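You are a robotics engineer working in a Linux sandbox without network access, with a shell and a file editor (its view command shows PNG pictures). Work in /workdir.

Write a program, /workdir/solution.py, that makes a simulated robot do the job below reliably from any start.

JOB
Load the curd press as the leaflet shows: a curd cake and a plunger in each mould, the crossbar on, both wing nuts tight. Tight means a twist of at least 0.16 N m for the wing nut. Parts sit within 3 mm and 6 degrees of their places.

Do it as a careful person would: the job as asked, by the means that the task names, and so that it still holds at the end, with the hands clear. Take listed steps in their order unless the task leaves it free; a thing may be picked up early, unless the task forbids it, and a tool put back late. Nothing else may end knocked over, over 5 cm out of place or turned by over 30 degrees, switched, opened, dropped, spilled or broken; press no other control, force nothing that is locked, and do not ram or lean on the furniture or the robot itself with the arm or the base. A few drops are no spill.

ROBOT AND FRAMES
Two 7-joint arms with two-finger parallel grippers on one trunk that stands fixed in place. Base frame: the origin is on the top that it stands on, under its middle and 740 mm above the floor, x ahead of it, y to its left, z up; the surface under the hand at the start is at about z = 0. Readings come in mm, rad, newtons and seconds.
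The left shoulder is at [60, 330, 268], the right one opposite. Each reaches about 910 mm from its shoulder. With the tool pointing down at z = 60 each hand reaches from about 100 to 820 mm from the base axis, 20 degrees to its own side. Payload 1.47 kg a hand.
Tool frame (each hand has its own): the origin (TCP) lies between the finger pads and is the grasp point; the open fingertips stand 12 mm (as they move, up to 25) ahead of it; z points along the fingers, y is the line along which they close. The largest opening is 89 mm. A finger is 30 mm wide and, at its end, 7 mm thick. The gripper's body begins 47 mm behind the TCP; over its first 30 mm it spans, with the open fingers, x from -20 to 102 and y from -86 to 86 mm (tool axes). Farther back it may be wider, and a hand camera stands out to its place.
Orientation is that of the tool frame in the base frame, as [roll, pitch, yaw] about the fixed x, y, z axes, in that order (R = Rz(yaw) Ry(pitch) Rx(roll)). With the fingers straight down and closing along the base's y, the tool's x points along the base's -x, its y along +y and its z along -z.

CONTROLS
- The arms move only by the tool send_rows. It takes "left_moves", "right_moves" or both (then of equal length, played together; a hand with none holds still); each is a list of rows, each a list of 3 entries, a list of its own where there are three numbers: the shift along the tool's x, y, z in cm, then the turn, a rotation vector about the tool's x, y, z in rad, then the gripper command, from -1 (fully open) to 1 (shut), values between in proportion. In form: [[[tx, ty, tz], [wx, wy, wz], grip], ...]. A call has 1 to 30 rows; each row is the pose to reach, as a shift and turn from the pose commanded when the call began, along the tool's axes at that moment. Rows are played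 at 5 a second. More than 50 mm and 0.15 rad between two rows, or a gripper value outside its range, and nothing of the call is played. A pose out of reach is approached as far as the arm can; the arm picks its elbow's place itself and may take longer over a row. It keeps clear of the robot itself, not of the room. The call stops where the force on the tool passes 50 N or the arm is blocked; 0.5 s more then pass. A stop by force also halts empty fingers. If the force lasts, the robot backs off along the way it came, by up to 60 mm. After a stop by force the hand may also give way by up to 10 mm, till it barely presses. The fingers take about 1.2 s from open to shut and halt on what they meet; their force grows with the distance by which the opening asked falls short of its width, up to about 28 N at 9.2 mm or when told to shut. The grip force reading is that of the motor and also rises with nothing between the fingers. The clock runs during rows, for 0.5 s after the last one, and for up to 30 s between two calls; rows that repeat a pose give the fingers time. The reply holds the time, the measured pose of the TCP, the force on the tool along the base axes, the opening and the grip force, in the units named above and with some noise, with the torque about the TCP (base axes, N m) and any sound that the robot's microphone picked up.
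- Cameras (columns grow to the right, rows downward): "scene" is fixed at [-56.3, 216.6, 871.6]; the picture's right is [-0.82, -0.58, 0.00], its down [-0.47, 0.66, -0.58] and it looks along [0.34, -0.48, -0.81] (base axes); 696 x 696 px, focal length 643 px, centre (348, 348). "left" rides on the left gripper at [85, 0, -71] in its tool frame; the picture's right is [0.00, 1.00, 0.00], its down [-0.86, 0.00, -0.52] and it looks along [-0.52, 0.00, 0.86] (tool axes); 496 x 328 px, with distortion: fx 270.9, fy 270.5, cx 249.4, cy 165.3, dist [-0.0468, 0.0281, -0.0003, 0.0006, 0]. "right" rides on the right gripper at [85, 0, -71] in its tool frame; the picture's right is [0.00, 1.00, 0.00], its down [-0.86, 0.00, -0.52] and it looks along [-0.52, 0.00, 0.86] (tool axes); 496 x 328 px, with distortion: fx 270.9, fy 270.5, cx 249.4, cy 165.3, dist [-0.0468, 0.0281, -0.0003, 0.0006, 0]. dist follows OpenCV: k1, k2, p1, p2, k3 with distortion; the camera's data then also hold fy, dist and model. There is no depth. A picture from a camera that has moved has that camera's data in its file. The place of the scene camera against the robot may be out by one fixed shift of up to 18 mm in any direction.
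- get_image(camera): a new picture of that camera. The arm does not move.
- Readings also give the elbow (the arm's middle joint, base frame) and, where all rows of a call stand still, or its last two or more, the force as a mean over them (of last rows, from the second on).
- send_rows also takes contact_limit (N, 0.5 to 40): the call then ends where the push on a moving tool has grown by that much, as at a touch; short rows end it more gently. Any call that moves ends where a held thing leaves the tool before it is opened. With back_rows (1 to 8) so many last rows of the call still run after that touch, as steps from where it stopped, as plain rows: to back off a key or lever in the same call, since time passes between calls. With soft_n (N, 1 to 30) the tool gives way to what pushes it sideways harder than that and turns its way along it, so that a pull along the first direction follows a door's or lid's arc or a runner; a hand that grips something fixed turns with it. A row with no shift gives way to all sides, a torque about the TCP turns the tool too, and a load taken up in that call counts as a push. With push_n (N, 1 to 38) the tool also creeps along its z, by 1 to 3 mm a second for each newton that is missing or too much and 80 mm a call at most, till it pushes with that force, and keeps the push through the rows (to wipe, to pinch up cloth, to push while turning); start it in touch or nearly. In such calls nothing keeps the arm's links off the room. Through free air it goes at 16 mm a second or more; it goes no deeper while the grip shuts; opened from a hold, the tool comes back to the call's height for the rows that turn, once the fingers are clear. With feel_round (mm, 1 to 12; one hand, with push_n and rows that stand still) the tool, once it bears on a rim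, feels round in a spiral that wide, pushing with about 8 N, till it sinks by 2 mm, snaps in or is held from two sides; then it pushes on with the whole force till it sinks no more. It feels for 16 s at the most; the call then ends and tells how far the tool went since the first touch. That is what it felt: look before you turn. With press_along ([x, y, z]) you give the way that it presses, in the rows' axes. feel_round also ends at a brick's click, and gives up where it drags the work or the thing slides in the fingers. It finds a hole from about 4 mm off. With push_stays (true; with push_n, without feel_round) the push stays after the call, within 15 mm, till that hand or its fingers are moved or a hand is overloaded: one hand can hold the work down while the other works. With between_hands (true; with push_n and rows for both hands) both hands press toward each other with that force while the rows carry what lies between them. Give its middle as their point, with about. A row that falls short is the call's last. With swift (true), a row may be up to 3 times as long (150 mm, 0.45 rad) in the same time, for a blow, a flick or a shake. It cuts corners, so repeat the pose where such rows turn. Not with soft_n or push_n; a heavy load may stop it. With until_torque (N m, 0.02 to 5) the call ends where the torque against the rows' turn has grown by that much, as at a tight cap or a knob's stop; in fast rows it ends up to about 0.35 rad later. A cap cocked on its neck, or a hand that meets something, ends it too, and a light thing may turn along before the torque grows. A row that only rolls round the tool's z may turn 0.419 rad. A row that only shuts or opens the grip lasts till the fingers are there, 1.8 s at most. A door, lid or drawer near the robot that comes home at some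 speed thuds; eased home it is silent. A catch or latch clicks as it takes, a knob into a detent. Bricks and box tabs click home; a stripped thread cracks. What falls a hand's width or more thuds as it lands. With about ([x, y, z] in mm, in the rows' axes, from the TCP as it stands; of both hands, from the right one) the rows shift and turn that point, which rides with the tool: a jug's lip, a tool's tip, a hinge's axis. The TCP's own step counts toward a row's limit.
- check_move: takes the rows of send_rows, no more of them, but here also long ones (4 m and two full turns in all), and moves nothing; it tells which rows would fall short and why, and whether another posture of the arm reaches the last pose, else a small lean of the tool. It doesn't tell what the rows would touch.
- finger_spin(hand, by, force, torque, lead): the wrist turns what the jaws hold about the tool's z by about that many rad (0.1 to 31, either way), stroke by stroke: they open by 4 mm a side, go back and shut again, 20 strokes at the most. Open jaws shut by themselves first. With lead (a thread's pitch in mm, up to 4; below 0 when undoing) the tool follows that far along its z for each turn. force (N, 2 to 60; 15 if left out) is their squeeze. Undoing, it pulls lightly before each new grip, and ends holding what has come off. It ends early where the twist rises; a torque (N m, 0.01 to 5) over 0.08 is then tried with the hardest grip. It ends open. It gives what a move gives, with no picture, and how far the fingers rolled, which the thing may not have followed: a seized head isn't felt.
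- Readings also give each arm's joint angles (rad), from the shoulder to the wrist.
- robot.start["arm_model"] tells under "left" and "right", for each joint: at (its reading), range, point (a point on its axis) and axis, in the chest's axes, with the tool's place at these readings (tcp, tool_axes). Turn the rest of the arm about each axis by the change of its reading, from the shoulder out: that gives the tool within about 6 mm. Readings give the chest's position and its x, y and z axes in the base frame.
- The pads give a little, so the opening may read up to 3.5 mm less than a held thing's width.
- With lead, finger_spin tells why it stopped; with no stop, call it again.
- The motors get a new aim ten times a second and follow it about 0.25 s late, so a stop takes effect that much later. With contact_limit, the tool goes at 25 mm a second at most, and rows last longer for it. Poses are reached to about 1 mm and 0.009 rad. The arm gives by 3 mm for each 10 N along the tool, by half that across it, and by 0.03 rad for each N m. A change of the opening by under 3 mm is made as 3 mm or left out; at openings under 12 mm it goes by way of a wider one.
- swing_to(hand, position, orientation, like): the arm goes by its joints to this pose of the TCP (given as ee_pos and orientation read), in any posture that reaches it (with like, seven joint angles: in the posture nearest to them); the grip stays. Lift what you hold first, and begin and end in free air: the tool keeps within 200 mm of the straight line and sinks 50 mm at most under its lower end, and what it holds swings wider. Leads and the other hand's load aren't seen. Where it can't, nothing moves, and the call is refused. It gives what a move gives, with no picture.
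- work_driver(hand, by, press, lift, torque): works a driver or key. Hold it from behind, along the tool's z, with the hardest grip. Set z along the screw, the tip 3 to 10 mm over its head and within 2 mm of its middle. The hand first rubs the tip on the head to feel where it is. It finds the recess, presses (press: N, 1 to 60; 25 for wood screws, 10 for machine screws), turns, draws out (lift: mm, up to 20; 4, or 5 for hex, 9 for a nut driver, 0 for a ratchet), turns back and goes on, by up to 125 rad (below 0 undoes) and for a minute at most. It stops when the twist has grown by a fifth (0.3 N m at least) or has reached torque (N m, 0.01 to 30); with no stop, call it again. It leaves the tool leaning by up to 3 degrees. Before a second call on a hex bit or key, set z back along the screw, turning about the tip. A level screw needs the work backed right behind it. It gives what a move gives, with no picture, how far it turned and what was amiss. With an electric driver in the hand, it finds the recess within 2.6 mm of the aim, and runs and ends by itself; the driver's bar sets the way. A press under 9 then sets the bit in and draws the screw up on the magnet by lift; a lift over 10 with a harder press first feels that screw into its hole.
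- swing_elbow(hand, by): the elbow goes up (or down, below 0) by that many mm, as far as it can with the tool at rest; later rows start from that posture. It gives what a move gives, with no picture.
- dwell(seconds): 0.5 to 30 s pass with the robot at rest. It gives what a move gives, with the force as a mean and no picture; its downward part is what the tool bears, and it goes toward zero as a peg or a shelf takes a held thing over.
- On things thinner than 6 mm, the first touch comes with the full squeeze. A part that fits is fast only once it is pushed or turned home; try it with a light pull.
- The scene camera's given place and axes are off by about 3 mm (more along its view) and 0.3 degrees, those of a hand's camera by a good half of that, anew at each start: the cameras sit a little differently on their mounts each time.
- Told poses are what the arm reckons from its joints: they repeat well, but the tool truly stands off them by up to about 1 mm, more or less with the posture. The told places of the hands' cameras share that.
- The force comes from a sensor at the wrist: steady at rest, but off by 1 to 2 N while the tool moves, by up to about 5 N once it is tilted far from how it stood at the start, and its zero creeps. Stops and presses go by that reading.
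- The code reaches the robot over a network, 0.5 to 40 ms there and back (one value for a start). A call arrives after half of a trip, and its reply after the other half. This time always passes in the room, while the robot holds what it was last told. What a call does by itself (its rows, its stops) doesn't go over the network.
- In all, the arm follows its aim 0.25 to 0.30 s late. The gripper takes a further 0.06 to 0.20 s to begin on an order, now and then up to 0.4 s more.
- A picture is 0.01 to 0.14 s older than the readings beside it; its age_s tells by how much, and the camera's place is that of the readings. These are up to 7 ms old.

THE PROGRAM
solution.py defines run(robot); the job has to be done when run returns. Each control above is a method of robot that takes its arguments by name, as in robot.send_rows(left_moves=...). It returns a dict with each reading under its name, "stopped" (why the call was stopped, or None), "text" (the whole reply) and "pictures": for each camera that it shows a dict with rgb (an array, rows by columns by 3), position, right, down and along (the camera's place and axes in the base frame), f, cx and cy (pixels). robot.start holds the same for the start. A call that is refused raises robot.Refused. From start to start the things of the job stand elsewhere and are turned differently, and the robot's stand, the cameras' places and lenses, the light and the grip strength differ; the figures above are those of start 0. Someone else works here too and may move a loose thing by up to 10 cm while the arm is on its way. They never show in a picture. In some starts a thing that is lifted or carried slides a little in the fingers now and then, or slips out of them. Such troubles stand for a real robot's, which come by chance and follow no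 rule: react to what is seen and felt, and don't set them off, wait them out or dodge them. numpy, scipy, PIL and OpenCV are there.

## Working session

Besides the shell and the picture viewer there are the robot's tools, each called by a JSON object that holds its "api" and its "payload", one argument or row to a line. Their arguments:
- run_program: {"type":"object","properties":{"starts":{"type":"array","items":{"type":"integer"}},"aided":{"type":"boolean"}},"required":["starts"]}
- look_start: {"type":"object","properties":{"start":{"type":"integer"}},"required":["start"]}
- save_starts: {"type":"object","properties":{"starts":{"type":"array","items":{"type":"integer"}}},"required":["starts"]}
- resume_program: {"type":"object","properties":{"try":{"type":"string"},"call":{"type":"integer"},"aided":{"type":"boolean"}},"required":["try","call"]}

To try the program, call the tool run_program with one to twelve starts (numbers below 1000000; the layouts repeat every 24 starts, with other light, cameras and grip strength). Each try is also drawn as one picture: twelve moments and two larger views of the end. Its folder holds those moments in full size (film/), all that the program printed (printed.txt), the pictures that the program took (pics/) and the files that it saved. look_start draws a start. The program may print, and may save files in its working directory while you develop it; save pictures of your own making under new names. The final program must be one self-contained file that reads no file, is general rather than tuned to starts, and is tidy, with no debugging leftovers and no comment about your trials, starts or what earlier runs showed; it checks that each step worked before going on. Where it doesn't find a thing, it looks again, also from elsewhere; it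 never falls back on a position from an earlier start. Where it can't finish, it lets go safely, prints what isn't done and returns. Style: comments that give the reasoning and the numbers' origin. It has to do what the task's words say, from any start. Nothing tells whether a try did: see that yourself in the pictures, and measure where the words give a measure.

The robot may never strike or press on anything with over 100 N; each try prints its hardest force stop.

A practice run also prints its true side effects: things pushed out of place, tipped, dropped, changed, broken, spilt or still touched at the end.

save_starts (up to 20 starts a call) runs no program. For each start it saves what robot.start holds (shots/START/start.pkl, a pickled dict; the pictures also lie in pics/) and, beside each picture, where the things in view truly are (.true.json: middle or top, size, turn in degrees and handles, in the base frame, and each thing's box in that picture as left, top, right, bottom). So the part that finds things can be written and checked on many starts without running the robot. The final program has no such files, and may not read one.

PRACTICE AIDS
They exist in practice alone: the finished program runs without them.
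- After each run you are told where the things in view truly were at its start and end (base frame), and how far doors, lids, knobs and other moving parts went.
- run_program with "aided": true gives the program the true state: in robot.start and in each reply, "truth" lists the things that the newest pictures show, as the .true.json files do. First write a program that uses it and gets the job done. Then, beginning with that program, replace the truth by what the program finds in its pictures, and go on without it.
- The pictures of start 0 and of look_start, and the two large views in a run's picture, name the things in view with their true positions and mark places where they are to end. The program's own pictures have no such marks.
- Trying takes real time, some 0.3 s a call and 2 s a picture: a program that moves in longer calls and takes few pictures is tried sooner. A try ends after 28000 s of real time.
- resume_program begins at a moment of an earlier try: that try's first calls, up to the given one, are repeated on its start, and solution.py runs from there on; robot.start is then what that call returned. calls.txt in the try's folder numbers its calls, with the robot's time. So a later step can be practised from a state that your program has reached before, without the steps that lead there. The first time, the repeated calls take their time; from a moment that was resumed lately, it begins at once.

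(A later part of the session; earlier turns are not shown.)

```bash
cd /workdir; cat src/f_motion.py
```

```text
# ---------------------------------------------------------------- moving an arm

OWN_GAP = 20          # the robot halts a row at about this gap in the sphere model
CRUISE_FLOOR = 170    # between places, hands and loads stay above the press's posts (150 high)
UNSEEN_TOP = 270      # where it hasn't looked, the program takes the room as filled up to the leaflet's height
LOAD_TILT = 1.1       # how far a hand with a load may lean
YAWS, FINE_YAWS = np.radians(np.arange(0, 360, 30)), np.radians(np.arange(0, 360, 15))
CAMERA_PLACE = (85, 0, -71)


class Trouble(Exception):
    """A step did not work out; it may be tried again."""


class Missing(Trouble):
    """A thing is not where it was believed to be, so the table has to be looked over anew."""


def between(start, goal, stride):
    """Poses on the straight way to goal, at most stride mm and 0.1 rad apart."""
    step = inverse(start) @ goal
    rotvec = Rotation.from_matrix(step[:3, :3]).as_rotvec()
    count = int(max(np.linalg.norm(step[:3, 3]) / stride, np.linalg.norm(rotvec) / 0.1)) + 1
    return [start @ frame(step[:3, 3] * k / count, turn(rotvec * k / count)) for k in range(1, count + 1)]


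def apart(a, b):
    """How far two poses differ in mm, with a turn counted at 100 mm from its axis."""
    step = inverse(a) @ b
    return max(np.linalg.norm(step[:3, 3]), 100 * Rotation.from_matrix(step[:3, :3]).magnitude())


def effort(a, b, loaded=False):
    """The joint motion between postures; the last joint's counts less, as it only rolls the hand.

    Bending the wrist over to its other side swings the hand up level, which is not done with a load.
    """
    flip = np.where((a[..., 5] * b[..., 5] < 0) & (abs(a - b)[..., 5] > 1.7), np.inf if loaded else 1, 0)
    return np.linalg.norm((a - b) * [1, 1, 1, 1, 1, 1, 0.5], axis=-1) + flip


class Hand:
    """One arm with its gripper and camera. Both hands share the readings and the list of tall obstacles."""

    def __init__(self, robot, side, readings, tall):
        self.robot, self.side, self.readings, self.tall = robot, side, readings, tall
        self.arm, self.other = Arm(side, robot.start), None
        self.aim, self.opening = self.pose, WIDE_OPEN      # as last commanded
        self.load = np.zeros((0, 4))                       # spheres round what it holds, in tool axes
        self.mount, self.calibrated, self.parked = np.zeros(6), False, False
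        self.random = np.random.default_rng(0)

    def call(self, control, **arguments):
        try:
            reply = getattr(self.robot, control)(**arguments)
        except self.robot.Refused as refusal:
            raise Trouble(f"{control} was refused ({refusal})")
        self.readings.update(reply)
        return reply

    def reading(self, name):
        return np.array(self.readings[f"{self.side}_{name}"], float)

    @property
    def pose(self):
        return frame(self.reading("ee_pos"), Rotation.from_euler("xyz", self.reading("orientation")).as_matrix())

    @property
    def joints(self):
        return self.reading("joint angles")

    @property
    def width(self):
        return float(self.reading("gripper_width"))

    @property
    def spheres(self):
        return self.arm.spheres(self.joints)[0]

    def look(self):
        """A picture, once the arm has come to rest: pictures are up to 0.14 s older than the readings."""
        self.call("dwell", seconds=0.5)
        data = self.call("get_image", camera=self.side)["pictures"][self.side]
        in_view = np.vstack([self.spheres[self.arm.link < 7], self.other.spheres, MAST])
        return Picture(data, self.mount, self.pose, self.width, in_view)

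    # ---- rows

    def play(self, poses, **options):
        """Send the poses as rows, and return why the call stopped, if it did."""
        grip = float(np.clip(1 - 2 * self.opening / WIDE_OPEN, -1, 1))
        steps = [inverse(self.aim) @ pose for pose in poses]
        rows = [[(step[:3, 3] / 10).tolist(), Rotation.from_matrix(step[:3, :3]).as_rotvec().tolist(), grip] for step in steps]
        stopped = self.call("send_rows", **{self.side + "_moves": rows}, **options)["stopped"] or ""
        if "row's line" in stopped:      # after a touch the command stays on its line, as far as the tool got
            self.aim = min(between(self.aim, poses[-1], 0.2), key=lambda pose: np.linalg.norm((pose - self.pose)[:3, 3]))
        else:
            self.aim = self.pose if stopped or apart(self.pose, poses[-1]) > 2.5 else poses[-1]
        return stopped

    def line(self, goal, stride=20, **options):
        """Go straight toward goal, by stride mm a row, and return how far short of it the tool ended.

        The robot also stops where it believes the load lost. With a lightly held cake that is often a false
        alarm, and the next picture tells; so the move goes on.
        """
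        for _ in range(8):
            poses = between(self.aim, goal, stride)
            stopped = self.play(poses[:30], **options)
            if "left the tool" not in stopped and (stopped or apart(self.aim, goal) < 1e-3 or apart(self.aim, poses[0]) < 1):
                break
        return apart(self.aim, goal)

    def go(self, goal, stride=20):
        """A straight move through free air, which has to arrive."""
        if self.line(goal, stride) > 2.5:
            raise Trouble(f"the {self.side} hand did not get through to {goal[:3, 3].round()}")

    def rise(self, height):
        """Straight up to that height, or as far as the arm gets."""
        if self.aim[2, 3] < height:
            self.line(raised(self.aim, min(30, height - self.aim[2, 3])), 6)
            self.line(raised(self.aim, height - self.aim[2, 3]))

    def grip(self, opening):
        self.opening = min(opening, WIDE_OPEN)
        if self.play([self.aim]):
            self.play([self.aim])

    def grip_softly(self, opening):
        """Close on something soft. Fingers that halt on it early go on to hunt for their force, squeezing and letting
        go by turns; so they are opened and closed anew until they stay at rest."""
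        wide = self.opening
        for _ in range(12):
            self.opening = opening
            restless, width = self.play([self.aim]) or abs(self.width - opening) > 2, self.width
            for _ in range(3):
                restless = restless or abs(self.call("dwell", seconds=0.5)[self.side + "_gripper_width"] - width) > 0.8
            if not restless:
                return
            self.grip(wide)

    def roll(self, angle, stride, **options):
        """Roll about the tool's z, in the long rows that are allowed for that."""
        return self.play([rolled(self.aim, by) for by in np.linspace(0, angle, int(abs(angle) / stride) + 2)[1:]], **options)

    # ---- swings

    def slack(self, q, cruising=True, opening=WIDE_OPEN):
        """By how many mm the postures q beat the wanted gaps; below 0 they don't.

        Unless cruising, the hand and its load are left to the finer check against the things' solids.
        """
        arm = self.arm
        spheres, tools = arm.spheres(q, opening), arm.tool(q)
        held = np.tile(self.load, (len(tools), 1, 1))
        held[..., :3] = np.einsum("nij,sj->nsi", tools[:, :3, :3], self.load[:, :3]) + tools[:, None, :3, 3]
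        outer = np.concatenate([spheres[:, arm.link == 7], held], 1)
        swept = spheres[:, (arm.link >= 3) & (arm.link < 7)]
        gaps = [arm.own_gap(spheres) - OWN_GAP, 500 * (arm.stop_gap(q) - 0.04),
                gap_between(spheres[:, arm.link >= 3], self.other.spheres) - OWN_GAP,
                (spheres[..., 2] - spheres[..., 3])[:, (arm.link == 3) | (arm.link == 4)].min(1) - UNSEEN_TOP - 25]
        if cruising:
            swept = np.concatenate([swept, outer], 1)
            gaps += [gap_between(outer, part) - OWN_GAP for part in (spheres[:, arm.link <= 2], self.other.spheres, MAST)]
        gaps.append((swept[..., 2] - swept[..., 3]).min(1) - CRUISE_FLOOR + (0 if cruising else 30))
        gaps += [(solid.distance(swept[..., :3]) - swept[..., 3]).min(1) - 25 for solid in self.tall]
        if len(self.load):
            gaps.append(200 * (-tools[:, 2, 2] - np.cos(LOAD_TILT)))
        return np.minimum.reduce(gaps)

    def route(self, goal, shunned):
        """Postures that lead to goal by straight lines in joint space: two trees that grow toward each other."""
        start, slack = self.joints, functools.partial(self.slack, opening=self.width + 6)
        least = min(0, slack(np.array([start, goal])).min()) - 2
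        shunned = [(q, 0.5 * min(1, effort(q, start), effort(q, goal))) for q in shunned]

        def is_clear(a, b):
            q = np.linspace(a, b, int(abs(b - a).max() / 0.06) + 2)
            return (all(effort(q, bad).min() >= room for bad, room in shunned)
                    and slack(q[len(q) // 2][None])[0] >= least and slack(q).min() >= least)

        if is_clear(start, goal):
            return [start, goal]
        trees = [[[start]], [[goal]]]
        for attempt in range(1500):
            grown, other = trees[attempt % 2], trees[1 - attempt % 2]
            aim = start + self.random.random(7) * (goal - start) + self.random.normal(0, 0.25 + attempt / 1000, 7)
            aim = np.clip(aim, self.arm.low + 0.1, self.arm.high - 0.1)
            branch = min(grown, key=lambda path: np.linalg.norm(path[-1] - aim))
            aim = branch[-1] + (aim - branch[-1]) * min(1, 1.0 / np.linalg.norm(aim - branch[-1]))
            if not is_clear(branch[-1], aim):
                continue
            grown.append(branch + [aim])
            partner = min(other, key=lambda path: np.linalg.norm(path[-1] - aim))
            if is_clear(aim, partner[-1]):
                path = (grown[-1] + partner[::-1])[::-1 if attempt % 2 else 1]
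                corners, at = [start], 0
                while at < len(path) - 1:
                    at = next(i for i in range(len(path) - 1, at, -1) if i == at + 1 or is_clear(path[at], path[i]))
                    corners.append(path[at])
                return corners
        raise Trouble(f"no clear way for the {self.side} arm")

    def hops(self, corners):
        """The route cut into hops over which the tool bows out by 40 mm at most, so that swing_to takes them as they are."""
        for a, b in itertools.pairwise(corners):
            first, middle, last = self.arm.tool(np.linspace(a, b, 3))[:, :3, 3]
            count = max(abs(b - a).max() / 1.2, np.sqrt(np.linalg.norm(middle - (first + last) / 2) / 40))
            yield from np.linspace(a, b, int(count) + 2)[1:]

    def hop(self, q):
        """One swing_to; False if the robot refuses it."""
        pose = self.arm.tool(q)[0]
        for _ in range(5):
            try:
                stopped = self.call("swing_to", hand=self.side, position=pose[:3, 3].tolist(), like=q.tolist(),
                                    orientation=Rotation.from_matrix(pose[:3, :3]).as_euler("xyz").tolist())["stopped"]
            except Trouble:      # it may stand too near itself for a swing: rows can still lead out of that
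                self.line(between(self.aim, pose, 25)[0])
                return False
            self.aim = self.pose if stopped else pose
            if not stopped:
                return True
            if "left the tool" not in stopped:
                break
        raise Trouble(f"the {self.side} arm was {stopped}")

    def swing(self, goal):
        """Take the arm to the posture goal; round a posture that the robot refuses it tries another route."""
        self.parked, shunned = False, []
        for _ in range(6):
            refused = next((q for q in self.hops(self.route(goal, shunned)) if not self.hop(q)), None)
            if refused is None:
                return
            shunned.append(refused)
        raise Trouble(f"the {self.side} arm finds no way")

    def ways(self, poses, opening=WIDE_OPEN):
        """The postures at poses[0] from which rows get through all of poses, with a cost for tight ones."""
        arm = self.arm
        q = arm.postures(poses[-1], 0.12)
        if len(q):
            q = q[self.slack(q, len(poses) == 1, opening) >= 0]
        if not len(q):
            return q, np.zeros(0)
        path, arrived = arm.follow(q, poses[::-1])
        slack = np.min([self.slack(postures, False, opening) for postures in path] + [self.slack(path[-1], True, opening)], 0)
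        room = np.min([arm.own_gap(arm.spheres(postures, opening)) for postures in path[[0, -1]]], 0) - OWN_GAP
        cost = np.maximum(0, 25 - room) / 8 + 8 * np.maximum(0, 0.3 - arm.stop_gap(path).min(0))
        return path[-1][arrived & (slack >= 0)], cost[arrived & (slack >= 0)]

    def choices(self, columns):
        """For columns of poses, each with a cost of its own: all their ways as postures, costs and column numbers."""
        found = [(np.zeros((0, 7)), np.zeros(0), np.zeros(0, int))]
        for number, (poses, own_cost) in enumerate(columns):
            q, cost = self.ways(poses)
            found.append((q, cost + own_cost, np.full(len(q), number)))
        return [np.concatenate(part) for part in zip(*found)]

    def reach(self, columns):
        """Swing to the top of the column that is the easiest to get through, and return that column's poses."""
        q, cost, number = self.choices(columns)
        cost = cost + effort(q, self.joints, len(self.load))
        if not np.isfinite(cost).any():
            raise Trouble(f"the {self.side} arm has no room there")
        self.swing(q[cost.argmin()])
        return columns[number[cost.argmin()]][0]

    def park(self):
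        """Out to its own side and high up, where the arm hides nothing and is in nobody's way."""
        if not self.parked:
            place = self.arm.shoulder + (110, np.copysign(310, self.arm.shoulder[1]), 150)
            self.reach([([pointing_down(place, yaw)], 0) for yaw in YAWS[::3]])
            self.parked = True
```

```bash
cd /workdir; sed -n 1,370p src/g_job.py
```

```text
# ---------------------------------------------------------------- the job

# The leaflet's order, with the places of the parts' feet in the press's frame: each stands on the one before.
STEPS = [("mould", (SEAT_X, 0, TRAY_TOP)), ("mould", (-SEAT_X, 0, TRAY_TOP)),
         ("cake", (SEAT_X, 0, TRAY_TOP)), ("cake", (-SEAT_X, 0, TRAY_TOP)),
         ("plunger", (SEAT_X, 0, 68)), ("plunger", (-SEAT_X, 0, 68)),
         ("bar", (0, 0, 120)), ("nut", (POST_X, 0, 138)), ("nut", (-POST_X, 0, 138))]

# width: between the fingers when held; asked: the opening asked; opened: the same with about 6 mm of air to each side;
# tips: the fingertips' height over the foot; offsets: the grip's distances from the middle, the best first;
# enters: the foot's height over its place when it first meets something; leaves: the same when it is let go.
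Handling = collections.namedtuple("Handling", "width asked opened tips offsets enters leaves")
HANDLING = {
    "mould": Handling(59, 0, 73, 37, (0,), 5, 0),
    # A cake gives: at 44 mm it is held with 3 N, half of what would dent it.
    "cake": Handling(44.5, 44, 63, 24, (0,), 62, 0),
    "plunger": Handling(22.7, 0, 42, 30, (0,), 20, 0),
    # If there is room, off its middle, so that one of its holes is in the picture.
    "bar": Handling(32, 0, 45, 1.5, (30, 50, 70, 0), 30, 0),
    # Across the wings' tips, which leaves the bore in view. It sinks onto the post till the thread begins.
    "nut": Handling(41.6, 0, 55, 6, (0,), 12, 7.3)}
HOVER_FOOT = CRUISE_FLOOR + 15      # the height of a carried part's foot
HOLDING_FORCE = 0.7                 # empty fingers read up to 0.3 N, and on a soft cake 1.4 or more
SURE = 0.4                          # things in view match with 0.5 to 0.9 of their outline, mere clutter with 0.3
# Where a part catches on a rim or a post it is tried to the sides, by steps that the posts' tapered tips take up;
# farther along the tool's x, which the camera judges less well, as it looks from that side.
ASIDES = 1.2 * np.array([(0, 0), (0, 0), (1, 0), (-1, 0), (0, 1), (0, -1), (2, 0), (-2, 0), (1, 1), (-1, -1), (1, -1), (-1, 1)])

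# What stands low on the table of the robot itself: the mast's foot and plate, and the arms' columns with their flanges.
ROBOT_FEET = [Solid(np.eye(4), 48, 48, 0, 85, True), Solid(np.eye(4), 72, 27, 85, 105),
              *[Solid(frame((60, y, 0)), radius, radius, 0, top, True) for y in (330, -330) for radius, top in ((65, 15), (48, 160))]]

BOARD_TOP = 15                    # the parts lie on boards 10 mm thick, which aren't looked for
RING_PLAY = 1.3                   # how far a mould can slide in its ring on the tray
HUB_WIDTH, HUB_TOP = 17, 149      # a nut's hub, once the nut is down on the bar
HUB_OPENED = 25                   # 3 mm of air to each side of the hub's foot
TWIST = 0.25                      # N m: the 0.16 asked, the thread's friction (0.03) and three times the reading's noise


def looking_down(eye, yaw):
    """A tool pose that leans so that the camera, at eye, looks nearly straight down."""
    rot = pointing_down((0, 0, 0), yaw)[:3, :3] @ turn_about(1, 0.45)
    return frame(eye - rot @ CAMERA_PLACE, rot)


def upright(thing):
    """Its pose stood straight under its top, which is what pictures from above show best."""
    return standing(thing.point(1) - HEIGHT[thing.kind] * UP, yaw_of(thing.pose))


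def other_end_up(kind, pose):
    """A mould's or cake's two ends are alike."""
    return pose @ frame((0, 0, HEIGHT[kind]), turn_about(1, np.pi))


def contact_of(kind, offset=0):
    """The middle of the pads' contact in the frame of the part that they hold, with the tool's axes."""
    contact = pointing_down((-offset, 0, (HANDLING[kind].tips + HEIGHT[kind]) / 2), 0)
    return rolled(contact, np.pi / 2) if kind == "nut" else contact


def tcp_to_contact(kind):
    handling = HANDLING[kind]
    return frame((0, 0, fingertip(handling.width) - (HEIGHT[kind] - handling.tips) / 2))


def hold_of(kind, offset=0, lean=0):
    """The tool's pose in the frame of the part that it holds."""
    return contact_of(kind, offset) @ frame(rot=turn_about(1, lean)) @ inverse(tcp_to_contact(kind))


def yaws_of(kind):
    """The turns about its axis that leave a part as it was."""
    return YAWS[::6] if kind in ("bar", "nut") else YAWS


def spread_of(kind, shift, tilt):
    return shift, shift, shift, *(tilt * (0.3 if kind == "bar" else 1),) * 2, {"bar": shift / 150, "nut": shift / 20}.get(kind, 0)


def release_pose(kind, goal, in_hand):
    """The tool's pose for letting go of a part over goal, and from how far above it the last, slow way begins."""
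    handling = HANDLING[kind]
    tool = goal @ inverse(in_hand)
    lift = handling.leaves
    if kind == "cake":      # the fingers don't fit into the mould: they stop 2 mm over its rim, and the cake drops
        lift = goal[2, 3] + HEIGHT["mould"] + 2 - carry(tool, np.vstack(finger_parts(handling.width)))[:, 2].min()
    return raised(tool, lift), handling.enters + 10 - lift


def rolled_by(start, pose):
    """The roll from start to pose, for strokes of about half a turn."""
    return wrap(yaw_of(inverse(start) @ pose) - np.pi / 2) + np.pi / 2


def load_spheres(kind, in_hand):
    return np.c_[carry(in_hand, body_points(kind)[:40]), np.full(40, 8)]


class Job:
    def __init__(self, robot):
        readings, self.tall = dict(robot.start), [Solid(np.eye(4), 2000, 2000, 0, UNSEEN_TOP)]
        self.hand, idle = Hand(robot, "right", readings, self.tall), Hand(robot, "left", readings, self.tall)
        self.hand.other, idle.other = idle, self.hand
        self.press, self.leaflet = None, []
        self.loose, self.placed = [], []
        self.refuted = []                       # where a close look did not find the part that a survey had shown
        self.held = self.in_hand = None         # the part in the fingers, and its pose in the tool's frame
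        self.stood = None                       # where the part stood that is on its way to the press
        self.lost_at = None                     # where the hand was when a part last slipped out
        self.free_spots = []                    # where small parts have stood level, and so may be set down
        self.done = self.failures = 0

    def use(self, hand):
        """One arm works at a time, while the other is parked."""
        hand.other.park()
        self.hand = hand
        return hand

    def things(self, but=None):
        return [thing for thing in [self.press] + self.leaflet + self.loose + self.placed if thing and thing is not but]

    def obstacles(self, but=None):
        return solids_of(self.things(but)) + ROBOT_FEET

    # ---- finding the parts

    def overview(self, eye):
        columns = [([looking_down(eye, yaw)], 0) for yaw in YAWS[3::6]]
        for hand in (self.hand, self.hand.other):
            with contextlib.suppress(Trouble):
                self.use(hand).reach(columns)
                return [hand.look()]
        return []

    def look_round(self, point):
        """Pictures of a point from four sides."""
        hand, pictures = self.hand, []
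        for yaw in yaw_of(hand.aim) + np.pi / 2 * np.arange(4):
            columns = [([pointing_down((*point[:2], height), yaw + by) @ frame((30, 0, 0))], 3 * abs(by))
                       for by in (0, 0.35, -0.35) for height in (225, 290)]
            with contextlib.suppress(Trouble):
                hand.reach(columns)
                pictures.append(hand.look())
        return pictures

    def best(self, view, kind, count, least=0.33, rivals=()):
        """Up to count things of a kind. The parts are laid out round the press, so far ones count for less,
        and one that has slipped out is likeliest near where that was."""
        ranked = []
        for mark, thing in search(view, kind, self.things(), ROBOT_FEET, self.failures > 0) + list(rivals):
            if self.press:
                mark *= np.interp(np.linalg.norm((thing.pose - self.press.pose)[:2, 3]), (550, 750), (1, 0))
            if self.lost_at is not None:
                mark += np.interp(np.linalg.norm((thing.point(0.5) - self.lost_at)[:2]), (80, 200), (0.1, 0))
            ranked.append((mark - 0.15 * sum(np.linalg.norm(spot - thing.point(0.5)) < 12 for spot in self.refuted), thing))
        found = []
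        for mark, thing in sorted(ranked, key=lambda pair: -pair[0]):
            if mark > least and not overlaps(thing, found):
                found.append(thing)
        return found[:count]

    def find_press(self, view):
        known = self.press
        if known:
            seen = Thing("press", known.pose)
            if measure(seen, view.pictures, SEARCH_SPREAD["press"], solids_of(self.placed)) < SURE:
                seen = next((thing for mark, thing in search(view, "press", self.leaflet, ROBOT_FEET) if mark > 0.25), seen)
            if apart(seen.pose, known.pose) > 4:      # its two ends look alike: it counts as turned the least
                self.move_press(rolled(seen.pose, np.pi * round((yaw_of(known.pose) - yaw_of(seen.pose)) / np.pi)))
        else:
            self.press = next(iter(self.best(view, "press", 1)), None)

    def survey(self, pictures=(), rivals=()):
        """Look over the table for the press, the leaflet and all parts still to go in.

        If one is missing, look from elsewhere and be less choosy: each part is seen closely before it is touched.
        """
        wanted, pictures = collections.Counter(kind for kind, _ in STEPS[len(self.placed):]), list(pictures)
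        if self.lost_at is not None:      # what lies on its side shows poorly from the survey height
            pictures += self.look_round(self.lost_at)
        for x, shift, least in ((270, 0, 0.33), (380, 90, 0.3), (190, -90, 0.25)):
            stations = [y + shift for y in (-500, -310, -120, 70, 260, 450)]
            stations = [y for y in stations if not self.press or abs(y - self.press.pose[1, 3]) < 420]
            for y in sorted(stations, reverse=self.hand.side == "left"):
                pictures += self.overview(np.array([x, y, 480]))
            if not pictures:
                continue
            view, self.loose = Overhead(pictures), []
            self.find_press(view)
            self.leaflet = self.leaflet or self.best(view, "leaflet", 1)
            # Large things first: they rule out their own edges as parts of smaller ones.
            for kind in sorted(wanted, key=("bar", "mould", "plunger", "cake", "nut").index):
                self.loose += self.best(view, kind, wanted[kind], least, [pair for pair in rivals if pair[1].kind == kind])
            if self.press and self.leaflet and len(self.loose) == wanted.total():
                break
        if not self.press:
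            raise Missing("the press is nowhere to be seen")
        # Hands may go low within 200 mm of the things found; beyond that they stay high.
        spots = np.array([thing.pose[:2, 3] for thing in self.loose + [self.press]] + [self.hand.pose[:2, 3]] * bool(self.done))
        low, high = spots.min(0) - 200, spots.max(0) + 200
        fence = [(0, low[1] - 1000), (0, high[1] + 1000), (high[0] + 1000, 0)]
        self.tall[:] = solids_of(self.leaflet) + [Solid(frame((x, y, 0)), 1000, 1000, 0, UNSEEN_TOP) for x, y in fence]

    def calibrate(self):
        """The camera sits some 2 mm off its told place. Seen from all sides, the press shows by how much."""
        hand, press, others = self.hand, Thing("press", self.press.pose), solids_of(self.things(self.press))
        if hand.calibrated:
            return
        pictures = self.look_round(press.point(0))
        shares = [measure(press, pictures, (3, 3, 0, 0, 0, 0.01), others, None, (2,) * 3 + (0.004,) * 3) for _ in range(2)]
        if len(pictures) < 2 or shares[-1] < 0.5:
            hand.mount[:] = 0
            raise Missing(f"the {hand.side} camera does not see the press well")
        self.move_press(press.pose)
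        hand.calibrated = True

    def move_press(self, pose):
        pose = standing((*pose[:2, 3], self.press.pose[2, 3]), yaw_of(pose))
        by = pose @ inverse(self.press.pose)
        for thing in [self.press] + self.placed:
            thing.pose = by @ thing.pose

    # ---- choosing a grip

    def whim(self):
        """A random cost that grows with each mishap, so that what has failed is tried another way."""
        return self.failures * self.hand.random.random()

    def column(self, kind, near, tool, foot, but=None):
        """The poses from cruising height down to near and on to tool, with a cost that grows as the fingers' room shrinks.

        foot is the height of the part's foot at the end.
        """
        top = raised(near, max(HOVER_FOOT - foot - near[2, 3] + tool[2, 3], 5))
        gap = hand_gap(between(top, near, 15) + between(near, tool, 8), HANDLING[kind].opened, self.obstacles(but))
        gap = min(gap, carry(tool, HAND_SKIN)[:, 2].min() - BOARD_TOP)
        return [([top] + between(top, near, 80) + [tool], max(0, 14 - gap) / 3 + self.whim())] if gap > 1.5 else []

    def pick_columns(self, thing, hold):
        # From afar a tilt is known to 5 degrees; on a board's edge (10 mm thick) a small part leans by twice that or more.
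        kind, pose = thing.kind, upright(thing) if tilt_of(thing.pose) < 0.15 else thing.pose
        back = frame((0, 0, HANDLING[kind].tips - HEIGHT[kind] - 20))
        grasps = [rolled(pose, yaw) @ hold for yaw in yaws_of(kind)]
        return [column for grasp in grasps for column in self.column(kind, grasp @ back, grasp, pose[2, 3], thing)]

    def place_columns(self, kind, in_hand, place):
        """Columns that end where the part is let go. All but the bar may be turned at will."""
        columns = []
        for yaw in YAWS[::6] if kind == "bar" else FINE_YAWS:
            tool, approach = release_pose(kind, rolled(self.press.pose @ frame(place), yaw), in_hand)
            columns += self.column(kind, raised(tool, approach), tool, (tool @ in_hand)[2, 3])
        return columns

    def plan(self, kind, place):
        """The part, hold, posture and column for which picking and placing together take the least effort.

        The other hand takes over, or the hand leans against the part's axis, only where there is no room otherwise.
        """
        things = [thing for thing in self.loose if thing.kind == kind and not thing.fallen]
        all_leans = [(0,)] if kind == "bar" else [(0,), (0.3, -0.3)]
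        for leans, hand in itertools.product(all_leans if things else [], (self.hand, self.hand.other)):
            self.use(hand)
            plans = []
            for offset, lean in itertools.product(HANDLING[kind].offsets, leans):
                hold = hold_of(kind, offset, lean)
                hand.load = load_spheres(kind, inverse(hold))
                there, cost_there, _ = hand.choices(self.place_columns(kind, inverse(hold), place))
                for thing in things:
                    columns = self.pick_columns(thing, hold)
                    here, cost, number = hand.choices(columns)
                    cost = cost + 0.4 * effort(here, hand.joints) + HANDLING[kind].offsets.index(offset)
                    cost += (cost_there + effort(here[:, None], there, True)).min(1, initial=np.inf)
                    plans += [(cost[i], thing, hold, here[i], columns[number[i]][0]) for i in np.flatnonzero(cost < np.inf)]
            hand.load = hand.load[:0]
            if plans:
                return min(plans, key=lambda plan: plan[0])[1:]
        raise Missing(f"no {kind} is in reach")

    # ---- picking

    def fetch(self, kind, place):
        # After a mishap any of them may lie: from afar, a nut on its wings looks like one that stands.
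        for thing in [thing for thing in self.loose if thing.kind == kind != "bar" and (thing.fallen or self.failures)]:
            self.stand_up(thing)
        thing, hold, posture, poses = self.plan(kind, place)
        self.calibrate()
        self.hand.grip(HANDLING[kind].opened)
        self.hand.swing(posture)
        self.take(thing, hold, poses)
        if kind != "bar" and thing.tilt < 0.1 and thing.pose[2, 3] < BOARD_TOP:
            self.free_spots.append(thing.pose)
        self.lift()

    def see_standing(self, thing, pictures, starts):
        """Measure a part that stands by itself, and return its share in the last picture.

        Its tilt is the least sure: it counts as upright unless that fits clearly worse.
        """
        kind, others, guesses = thing.kind, solids_of(self.things(thing)), []
        for pose in starts:
            guesses += [(upright(Thing(kind, pose)), spread_of(kind, 4, 0), 0), (pose, spread_of(kind, 4, 0.15), 0.05)]
        measure_likeliest(thing, pictures, guesses, others)
        return measure(thing, pictures[-1:], (0.5, 0.5, 0.1, 0, 0, 0), others)

    def take(self, thing, hold, poses):
        """From the top of a column, go down to a part and close the fingers on it."""
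        hand, kind = self.hand, thing.kind
        handling, pictures, starts = HANDLING[kind], [], []
        back, grasp = inverse(poses[-1]) @ poses[-2], poses[-1]
        # One look from cruising height and one from just above it, as it may have been moved meanwhile.
        for _ in range(2):
            pictures.append(hand.look())
            starts.append(thing.pose)
            if self.see_standing(thing, pictures, starts) < SURE:
                thing.pose = starts[0]
                self.refuted.append(thing.point(0.5))
                raise Missing(f"the {kind} is not where it was")
            yaw = yaw_of(inverse(thing.pose) @ grasp @ inverse(hold))
            thing.pose = rolled(thing.pose, np.pi * round(yaw / np.pi) if kind in ("bar", "nut") else yaw)
            grasp = thing.pose @ hold
            if hand_gap(between(grasp @ back, grasp, 8), handling.opened, self.obstacles(thing)) < 0:
                raise Trouble(f"the {kind} stands so that this grip has no room")
            hand.go(grasp @ back)
        self.close_on(thing, grasp)

    def close_on(self, thing, grasp):
        hand, kind, handling = self.hand, thing.kind, HANDLING[thing.kind]
        short = hand.line(grasp, 3, contact_limit=5)
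        if short > (12 if thing.fallen else 4):      # beside a fallen part the fingers may come down on a board
            raise Trouble(f"the fingers met something beside the {kind}")
        if short > 0.3:
            hand.go(raised(hand.aim, 1))
        (hand.grip_softly if kind == "cake" else hand.grip)(handling.asked)
        if abs(hand.width - handling.width) > 3 or hand.reading("finger_force") < HOLDING_FORCE:
            raise Missing(f"the fingers did not close on the {kind}")
        self.held, self.in_hand = thing, inverse(hand.pose) @ thing.pose
        self.in_hand[1, 3] -= carry(self.in_hand, (0, 0, handling.tips))[1]      # closing has centred it

    def lift(self):
        hand, thing = self.hand, self.held
        self.loose.remove(thing)
        self.stood, hand.load = thing.pose, load_spheres(thing.kind, self.in_hand)
        hand.rise(hand.aim[2, 3] + HOVER_FOOT - thing.lowest())

    def holds(self):
        hand = self.hand
        return abs(hand.width - HANDLING[self.held.kind].width) < 5 and hand.reading("finger_force") > HOLDING_FORCE

    def see_held(self):
        """A picture, and from it how the part now sits in the fingers."""
        hand, thing, kind = self.hand, Thing(self.held.kind, None), self.held.kind
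        picture, tool = hand.look(), hand.pose
        if not self.holds():
            raise Missing(f"the {kind} slipped out")
        if kind == "cake":
            thing.squash = np.array([1, (hand.width + 1) / 50, 1])
        # It may have slid down the fingers or pivoted between them. One picture tells depth and tilt poorly, so it
        # counts as unmoved unless that fits clearly worse; only a cake creeps, and only the bar sags.
        creep, turns = 1.5 if kind == "cake" else 0.2, {"bar": (0, 0.02, 0.01), "nut": (0, 0, 0.05)}.get(kind, (0, 0, 0))
        pose = tool @ self.in_hand
        guesses = [(pose, (1, 0.4, creep, *turns), 0), (raised(pose, -8), (1, 0.4, 6, *turns), 0.05),
                   (pose, (1.5, 0.4, 2, 0, 0.25, turns[2]), 0.1)]
        if measure_likeliest(thing, [picture], guesses, solids_of(self.things(self.held)), tool @ tcp_to_contact(kind)) < 0.3:
            raise Trouble(f"the {kind} sits askew in the fingers")
        self.in_hand = inverse(tool) @ thing.pose
        return picture
```

```bash
cd /workdir; sed -n 371,734p src/g_job.py
```

```text
    # ---- placing

    def see_place(self, picture, kind, place):
        """The place as this very picture shows it, so that the errors of arm and camera cancel against the part's."""
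        press = Thing("press", self.press.pose)
        beside = [Thing(self.held.kind, picture.tool @ self.in_hand)] if self.held else []
        others = solids_of(self.things(self.press) + beside)
        guesses = [(press.pose, (1.5, 1.5, 0.3, 0, 0, 0.004), 0), (press.pose, (5, 5, 0.3, 0, 0, 0.05), 0.1)]
        if measure_likeliest(press, [picture], guesses, others) < 0.3:
            raise Missing("the press is not where it was")
        if apart(press.pose, self.press.pose) > 2:      # more than the measuring error: it has been nudged
            self.move_press(press.pose)
        # The camera's bearing is off by a little, which counts for more at the press's foot than up at the place.
        measure(press, [picture], (1, 1, 0.3, 0.004, 0.004, 0), others, frame(picture.eye))
        goal = standing(carry(press.pose, place), yaw_of(press.pose))
        if kind in ("cake", "plunger"):      # they go into the mould, which has some play in its ring
            mould = self.placed[self.done % 2]
            seen = Thing("mould", goal @ frame((0, 0, TRAY_TOP - place[2])))
            if measure(seen, [picture], (1.5, 1.5, 0.3, 0, 0, 0), solids_of(self.things(mould) + beside)) > SURE:
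                goal[:2, 3] = seen.pose[:2, 3]
        return goal

    def align(self, kind, place):
        goal = self.see_place(self.see_held(), kind, place)
        yaw = yaw_of(inverse(goal) @ self.hand.pose @ self.in_hand)
        tool, approach = release_pose(kind, rolled(goal, np.pi * round(yaw / np.pi) if kind == "bar" else yaw), self.in_hand)
        if hand_gap([tool], HANDLING[kind].opened, self.obstacles()) < 1:
            raise Trouble(f"the {kind} has slid so far that the fingers would be in the way")
        return tool, approach

    def lower(self, tool, approach, beyond):
        """Go down to tool, and by beyond farther, till the part touches. Return how far over tool that was."""
        hand = self.hand
        hand.go(raised(tool, approach - 5), 3)
        hand.line(raised(tool, -beyond), 1.2 if self.held.kind == "nut" else 2, contact_limit=3)
        return hand.aim[2, 3] - tool[2, 3]

    def goes_on(self, kind, tool, approach):
        """Lower the part onto its place, and tell whether it got there."""
        hand, before = self.hand, self.in_hand
        if kind == "nut":
            # On the post's tip it stands only 2 to 5 mm lower than on top of it, too little for the camera to tell:
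            # a first touch with the hub's rim gives the top's height.
            beside = tool @ frame((0, 5, 0))
            top = self.lower(beside, approach, 3)
            hand.go(raised(beside, top + 4), 3)
            return self.lower(tool, top + 9, 5 - top) < top - 1.8
        if kind == "cake":
            # The mould's rim can turn a cake in the fingers with too little force to be felt, and inside the mould
            # too little of it shows: it is drawn out once more for a look.
            arrived = self.lower(tool, approach, 0) < 2.5
            hand.go(raised(tool, approach), 4)
            self.see_held()
            if apart(before, self.in_hand) > 7:
                raise Trouble("the cake has shifted in the fingers")
            return arrived and self.lower(tool, approach, 0) < 2.5
        return self.lower(tool, approach, 3) < 2.5

    def put(self, kind, place):
        hand = self.hand
        self.see_held()
        hand.reach(self.place_columns(kind, self.in_hand, place))
        hand.go(raised(*self.align(kind, place)))
        for aside in ASIDES:
            tool, approach = self.align(kind, place)
            tool = frame(turn_about(2, yaw_of(tool)) @ (*aside, 0)) @ tool
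            if self.goes_on(kind, tool, approach):
                break
            hand.go(raised(tool, approach), 4)
        else:
            raise Trouble(f"the {kind} will not go on")
        thing = self.seated(kind, place, yaw_of(tool @ self.in_hand))
        self.let_go()
        hand.rise(tool[2, 3] + 45)
        self.check(thing, place)
        self.placed.append(thing)
        self.stood = None
        hand.rise(CRUISE_FLOOR + 45)

    def seated(self, kind, place, yaw):
        return Thing(kind, standing(carry(self.press.pose, place) + HANDLING[kind].leaves * UP, yaw))

    def let_go(self):
        hand = self.hand
        hand.grip(HANDLING[self.held.kind].opened)
        self.held, hand.load = None, hand.load[:0]

    def is_seated(self, thing, goal):
        """Whether it stands within the 3 mm and 6 degrees asked. A cake is brought to the middle afterwards."""
        off = thing.pose[:3, 3] - goal[:3, 3] - HANDLING[thing.kind].leaves * UP
        return np.hypot(*off[:2]) < (7 if thing.kind == "cake" else 3) and off[2] < 3.5 and tilt_of(thing.pose) < np.radians(6)

    def check(self, thing, place):
        picture, seen = self.hand.look(), Thing(thing.kind, thing.pose)
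        share = measure(seen, [picture], spread_of(thing.kind, 1.5, 0.03), solids_of(self.things(thing)))
        if share < 0.3 or not self.is_seated(seen, self.see_place(picture, "", place)):
            raise Trouble(f"the {thing.kind} does not sit in its place")

    def centre_cake(self, place):
        """A falling cake bounces to the mould's wall and can drag the mould to its ring, over 3 mm in all.

        Led once round in its ring and back to the middle, the mould sweeps the cake to the middle as well.
        """
        hand, mould, hold = self.hand, self.placed[self.done % 2], hold_of("mould")
        hand.grip(HANDLING["mould"].opened)
        try:
            self.take(mould, hold, hand.reach(self.pick_columns(mould, hold)))
            goal = self.see_place(self.see_held(), "mould", place)
            middle = frame((*(goal - hand.pose @ self.in_hand)[:2, 3], 0)) @ hand.pose
            hand.play([frame(turn_about(2, angle) @ (RING_PLAY, 0, 0)) @ middle for angle in np.arange(12) * np.pi / 5] + [middle] * 3)
            self.let_go()
        finally:
            mould.pose = self.seated("mould", place, 0).pose
        hand.rise(middle[2, 3] + 60)
        self.check(mould, place)
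        hand.rise(CRUISE_FLOOR + 45)

    # ---- tightening

    def hub_grip(self, nut, lean):
        """A tool pose with the fingertips round the hub of a nut that is down, as low as they can roll over the bar."""
        hinge = unit(np.cross(UP, nut.pose[:3, 3] - self.hand.arm.shoulder))
        low = frame((*nut.pose[:2, 3], HUB_TOP), turn(lean * hinge)) @ pointing_down((fingertip(HUB_WIDTH) - 7) * UP, 0)
        bar = next(thing for thing in self.placed if thing.kind == "bar").solids()
        return raised(low, max(0, 2.5 - hand_gap([rolled(low, yaw) for yaw in YAWS], HUB_OPENED, bar)))

    def reach_nut(self, nut):
        """Take a hand above a nut, in a posture that leaves the wrist half a turn and a bit clockwise.

        A lean makes the fingers wobble on the hub, so it is only for where the arm's own column leaves no other way.
        """
        for hand in (self.hand, self.hand.other):
            self.use(hand)
            found, grips = [], [self.hub_grip(nut, lean) for lean in (0, 0.05, 0.1, 0.15)]
            for low in [rolled(grip, yaw) for grip in grips for yaw in FINE_YAWS]:
                q, cost = hand.ways([raised(low, 55), low], HUB_OPENED)
                if len(q) and least_gap(HAND_SKIN, [rolled(low, angle) for angle in YAWS[:7]], self.obstacles(nut)) > 10:
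                    rolls = hand.arm.follow(q, [low])[0][0] + np.linspace(-0.1, np.pi + 0.1, 18)[:, None, None] * hand.arm.roll
                    slack = hand.slack(rolls.reshape(-1, 7), False, HUB_OPENED).reshape(18, -1).min(0)
                    cost += 0.5 * effort(q, hand.joints) + np.maximum(0, 20 - slack) / 4 + 100 * tilt_of(low) + 2 * self.whim()
                    found += [(c, posture, low) for c, posture in zip(cost[slack > -2], q[slack > -2])]
            if found:
                _, posture, low = min(found, key=lambda way: way[0])
                self.calibrate()
                hand.grip(HUB_OPENED)
                hand.swing(posture)
                return low
        raise Trouble("no hand has room to turn the wing nut")

    def see_nut(self, nut, place):
        """A picture, and from it the turn and height of a nut on its post; returns the post's place."""
        picture = self.hand.look()
        goal = self.see_place(picture, "nut", place)
        guesses = [(rolled(raised(goal, 4), yaw), (1, 1, 3, 0, 0, 0.3), 0) for yaw in YAWS[:6]]
        if measure_likeliest(nut, [picture], guesses, solids_of(self.things(nut))) < 0.3:
            raise Trouble("the wing nut is not to be seen on its post")
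        return goal

    def take_hub(self, low, angle):
        """From above the wings, take a nut by the hub; returns the force and torque read just before the grip.

        The hand goes back over the wings instead of round them: half open, its knuckles need 20 mm less room.
        """
        hand, grip = self.hand, rolled(low, angle)
        hand.grip(HUB_OPENED)
        hand.go(raised(rolled(low, rolled_by(low, hand.aim)), 30), 10)
        hand.roll(angle - rolled_by(low, hand.aim), 0.33)
        hand.go(raised(grip, 30))
        if hand.line(grip, 4, contact_limit=5) > 3:
            raise Trouble("the fingers met something beside the wing nut")
        torque, force = self.twist(grip), hand.reading("contact_force")
        hand.grip(0)
        return force, torque

    def twist(self, pose):
        """Turn to pose, and return the mean torque with which the nut then holds against the hand."""
        self.hand.play([pose] * 5)
        return self.hand.reading("moment")[2]

    def tighten(self, nut, place):
        """Run a nut down by half turns and then tighten it by feel.

        The fingers take it by the hub, so that their edges drive the wings: a grip on the wings' tips cams out.
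        """
        planned, low = nut.pose, self.reach_nut(nut)
        hand, careful, firm = self.hand, 0, 0
        low[:2, 3] += (self.see_nut(nut, place) - planned)[:2, 3]
        angle = (yaw_of(low) - yaw_of(nut.pose)) % np.pi
        free, zero = self.take_hub(low, angle)
        for _ in range(80):      # 12 half turns bring it down from the thread's start
            push = hand.reading("contact_force") - free
            if abs(hand.width - HUB_WIDTH) > 7 or abs(push[2]) > 20:
                raise Trouble("the fingers have come off the wing nut's hub")
            if angle > np.pi - 0.03:
                low[:2, 3] += 0.1 * push[:2]      # the arm gives by 0.15 mm for each N: the post's push tells where it is
                angle -= np.pi
                free, zero = self.take_hub(low, angle)
                continue
            # A roll overshoots its stop. So once the nut bears it is turned by small steps, each worth 0.04 N m.
            if careful:
                angle, careful = angle + 0.06, careful - 1
            else:
                careful = 6 * ("torque" in hand.roll(np.pi - angle, 0.2, until_torque=0.1))
                angle = rolled_by(low, hand.aim)
                if not careful and angle < np.pi - 0.1:
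                    raise Trouble("the wrist does not get round")
            torque = self.twist(rolled(low, angle)) - zero
            careful = 6 if torque > 0.08 else careful
            # A torque that is enough but grows no more would mean that the press turns along.
            firm += torque > TWIST - 0.04
            if firm > 6 or torque > TWIST and self.twist(rolled(low, angle)) - zero > TWIST - 0.03:
                break
        else:
            raise Trouble("the wing nut does not get tight")
        hand.grip(HUB_OPENED)
        hand.rise(low[2, 3] + 55)
        self.see_nut(nut, place)
        if nut.pose[2, 3] > place[2] + 3.5:
            raise Trouble("the wing nut is stuck above the bar")

    # ---- mishaps

    def put_back(self):
        """Set the held part down where one has stood, as upright as the hand has room for; failing that, right here."""
        hand, thing, columns = self.hand, self.held, []
        kind, obstacles, fingers = thing.kind, self.obstacles(), np.vstack(finger_parts(hand.width))
        needed = np.arctan2(self.in_hand[0, 2], -self.in_hand[2, 2])      # the lean that would stand it upright
        leans = np.unique([np.clip(needed, -most, most) for most in (0.3, 0.55, 0.8, 1.05)])
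        spots = [self.stood] if kind == "bar" else self.free_spots
        for spot, lean, yaw in itertools.product(spots, leans, YAWS[::6] if kind == "bar" else YAWS):
            tool = pointing_down((0, 0, 0), yaw_of(spot) + yaw) @ frame(rot=turn_about(1, lean))
            part = Thing(kind, tool @ self.in_hand)
            tool[:3, 3] = spot[:3, 3] - (*part.point(0.5)[:2], min(part.lowest(), carry(tool, fingers)[:, 2].min()))
            if least_gap(body_points(kind), [tool @ self.in_hand], obstacles) > 8:
                columns += [(poses, cost + 25 * abs(needed - lean)) for poses, cost in self.column(kind, raised(tool, 30), tool, spot[2, 3])]
        with contextlib.suppress(Trouble):
            hand.rise(hand.aim[2, 3] + HOVER_FOOT - Thing(kind, hand.aim @ self.in_hand).lowest())
            hand.go(hand.reach(columns)[-2])
        hand.line(raised(hand.aim, -3 - Thing(kind, hand.aim @ self.in_hand).lowest()), 2, contact_limit=3)
        thing.pose, self.stood = hand.pose @ self.in_hand, None
        if thing.tilt < 0.7:      # under its balance, so it tips onto its foot
            thing.pose = standing((*thing.point(0)[:2], thing.lowest()), yaw_of(thing.pose))
        self.loose.append(thing)

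    def clear_hand(self):
        """Put back what the hand still carries, open it and take it up."""
        hand = self.hand
        if self.held and self.stood is not None and self.holds():
            self.put_back()
        self.held, hand.load = None, hand.load[:0]
        hand.grip(max(hand.opening, hand.width + 14 * (hand.reading("finger_force") > HOLDING_FORCE)))
        hand.rise(CRUISE_FLOOR + 60)

    def see_closely(self, thing):
        """Look at a loose part from all sides and try each way in which it may rest; forget it if it isn't there."""
        self.calibrate()
        kind, middle = thing.kind, thing.point(0.5)
        guesses = [(standing(middle, yaw) @ tipped(kind, tilt), spread_of(kind, 4, 0.15), 0)
                   for tilt in (0, *FALLEN_TILTS[kind]) for yaw in YAWS]
        # The grey wings of a nut that lies on a pale board show only a third of their outline.
        if measure_likeliest(thing, self.look_round(middle), guesses, solids_of(self.things(thing))) < 0.34:
            self.refuted.append(middle)
            self.loose.remove(thing)
        return thing in self.loose

    def fallen_columns(self, thing):
        """Ways down to a fallen part, leaning toward its top, with the fingers level to both sides of it.

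        Set down, it will need the rest of its tilt as a lean the other way: 1.05 rad are possible with the camera
        above the hand, and half of that with the camera below it. A shallow grip is for where it lies against something.
        """
        kind, columns = thing.kind, []
        fingers, depth = np.vstack(finger_parts(HANDLING[kind].width)), (HEIGHT[kind] - HANDLING[kind].tips) / 2
        pose = thing.pose if kind == "nut" else rolled(thing.pose, np.arctan2(-thing.pose[2, 0], thing.pose[2, 1]))
        ends = [pose, other_end_up(kind, pose)] if kind in ("mould", "cake") else [pose]
        for pose, lean, side, shallow in itertools.product(ends, (0, 0.3, 0.55, 0.8), (1, -1), (0, 0.6 * depth)):
            contact = standing(carry(pose, contact_of(kind)[:3, 3]), yaw_of(pose)) @ frame(rot=turn_about(0, lean))
            grasp = contact @ pointing_down(shallow * UP, side * np.pi / 2) @ inverse(tcp_to_contact(kind))
            if carry(grasp, fingers)[:, 2].min() < thing.lowest():      # then the pads' lower corners feel for the floor
                grasp = grasp @ frame((10 * side * (lean > 0), 0, 0))
                grasp = raised(grasp, max(0, thing.lowest() - 2 - carry(grasp, fingers)[:, 2].min()))
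            extra = 12 * max(0, Thing(kind, pose).tilt - lean - (0.55 if side > 0 else 1.05)) + shallow
            for near in (raised(grasp, 55), grasp @ frame((0, 0, -55)))[:1 + (lean > 0)]:
                columns += [(poses, cost + extra) for poses, cost in self.column(kind, near, grasp, thing.lowest())]
        return columns

    def stand_up(self, thing):
        """See that a part stands. One that is upside down takes two goes."""
        for _ in range(3):
            if not (self.see_closely(thing) and thing.fallen):
                return
            columns = self.fallen_columns(thing)
            hand = next((hand for hand in (self.hand, self.hand.other) if len(self.use(hand).choices(columns)[0])), None)
            if not hand:
                return
            self.calibrate()
            hand.grip(HANDLING[thing.kind].opened)
            *_, near, grasp = hand.reach(columns)
            if thing.kind != "nut" and carry(inverse(thing.pose), grasp[:3, 3])[2] < HEIGHT[thing.kind] / 2:
                thing.pose = other_end_up(thing.kind, thing.pose)
            hand.go(near)
            self.close_on(thing, grasp)
            self.lift()
            self.clear_hand()
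            if self.stood is not None:
                raise Missing(f"the {thing.kind} slipped out")

    def search_lost(self, kind, place):
        """Look where the part was lost, and in its place: it may have come to sit there after all, or stand askew.

        The press's own edges can pass for a part, so what is seen there has to beat what the survey finds elsewhere.
        """
        thing, self.lost_at = self.seated(kind, place, yaw_of(self.press.pose)), self.hand.pose[:3, 3]
        pictures, others = self.look_round(thing.point(0)), solids_of(self.placed + [self.press])
        guesses = [(raised(rolled(thing.pose, yaw), lift), spread_of(kind, *spread), doubt) for yaw in YAWS[:6 if kind == "nut" else 1]
                   for lift, spread, doubt in [(0, (1.5, 0.03), 0)] + [(HANDLING[kind].enters * k, (4, 0.15), 0.15) for k in (0.5, 1)]]
        mark = measure_likeliest(thing, pictures, guesses, others) * colour_share(thing, pictures, others)
        seated = self.is_seated(thing, self.press.pose @ frame(place))
        self.survey(pictures, [(mark - (0.07 if seated else 0.2), thing)])
        if seated and thing in self.loose:
            self.loose.remove(thing)
            self.placed.append(self.seated(kind, place, yaw_of(thing.pose)))

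    # ---- the whole

    def step(self, kind, place):
        """One step of the leaflet, tried again after a mishap."""
        missing = not self.press
        for self.failures in range(10):
            try:
                if self.failures:
                    self.clear_hand()
                if self.stood is not None:
                    self.search_lost(kind, place)
                elif missing:
                    self.survey()
                self.stood, missing = None, False
                if len(self.placed) == self.done:
                    self.fetch(kind, place)
                    self.put(kind, place)
                if kind == "cake":
                    self.centre_cake(place)
                if kind == "nut":
                    self.tighten(self.placed[-1], place)
                return True
            except Trouble as trouble:
                print(f"{kind}: {trouble}")
                missing = missing or isinstance(trouble, Missing)
        return False

    def work(self):
        for hand in (self.hand, self.hand.other):
            hand.rise(UNSEEN_TOP + 70)
        while self.done < len(STEPS) and self.step(*STEPS[self.done]):
            self.done += 1
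        with contextlib.suppress(Trouble):
            self.clear_hand()
            self.hand.park()
        left = ", ".join(kind for kind, _ in STEPS[self.done:])
        print(f"Not done: {left}." if left else "The press is loaded and both wing nuts are tight.")


def run(robot):
    Job(robot).work()
```

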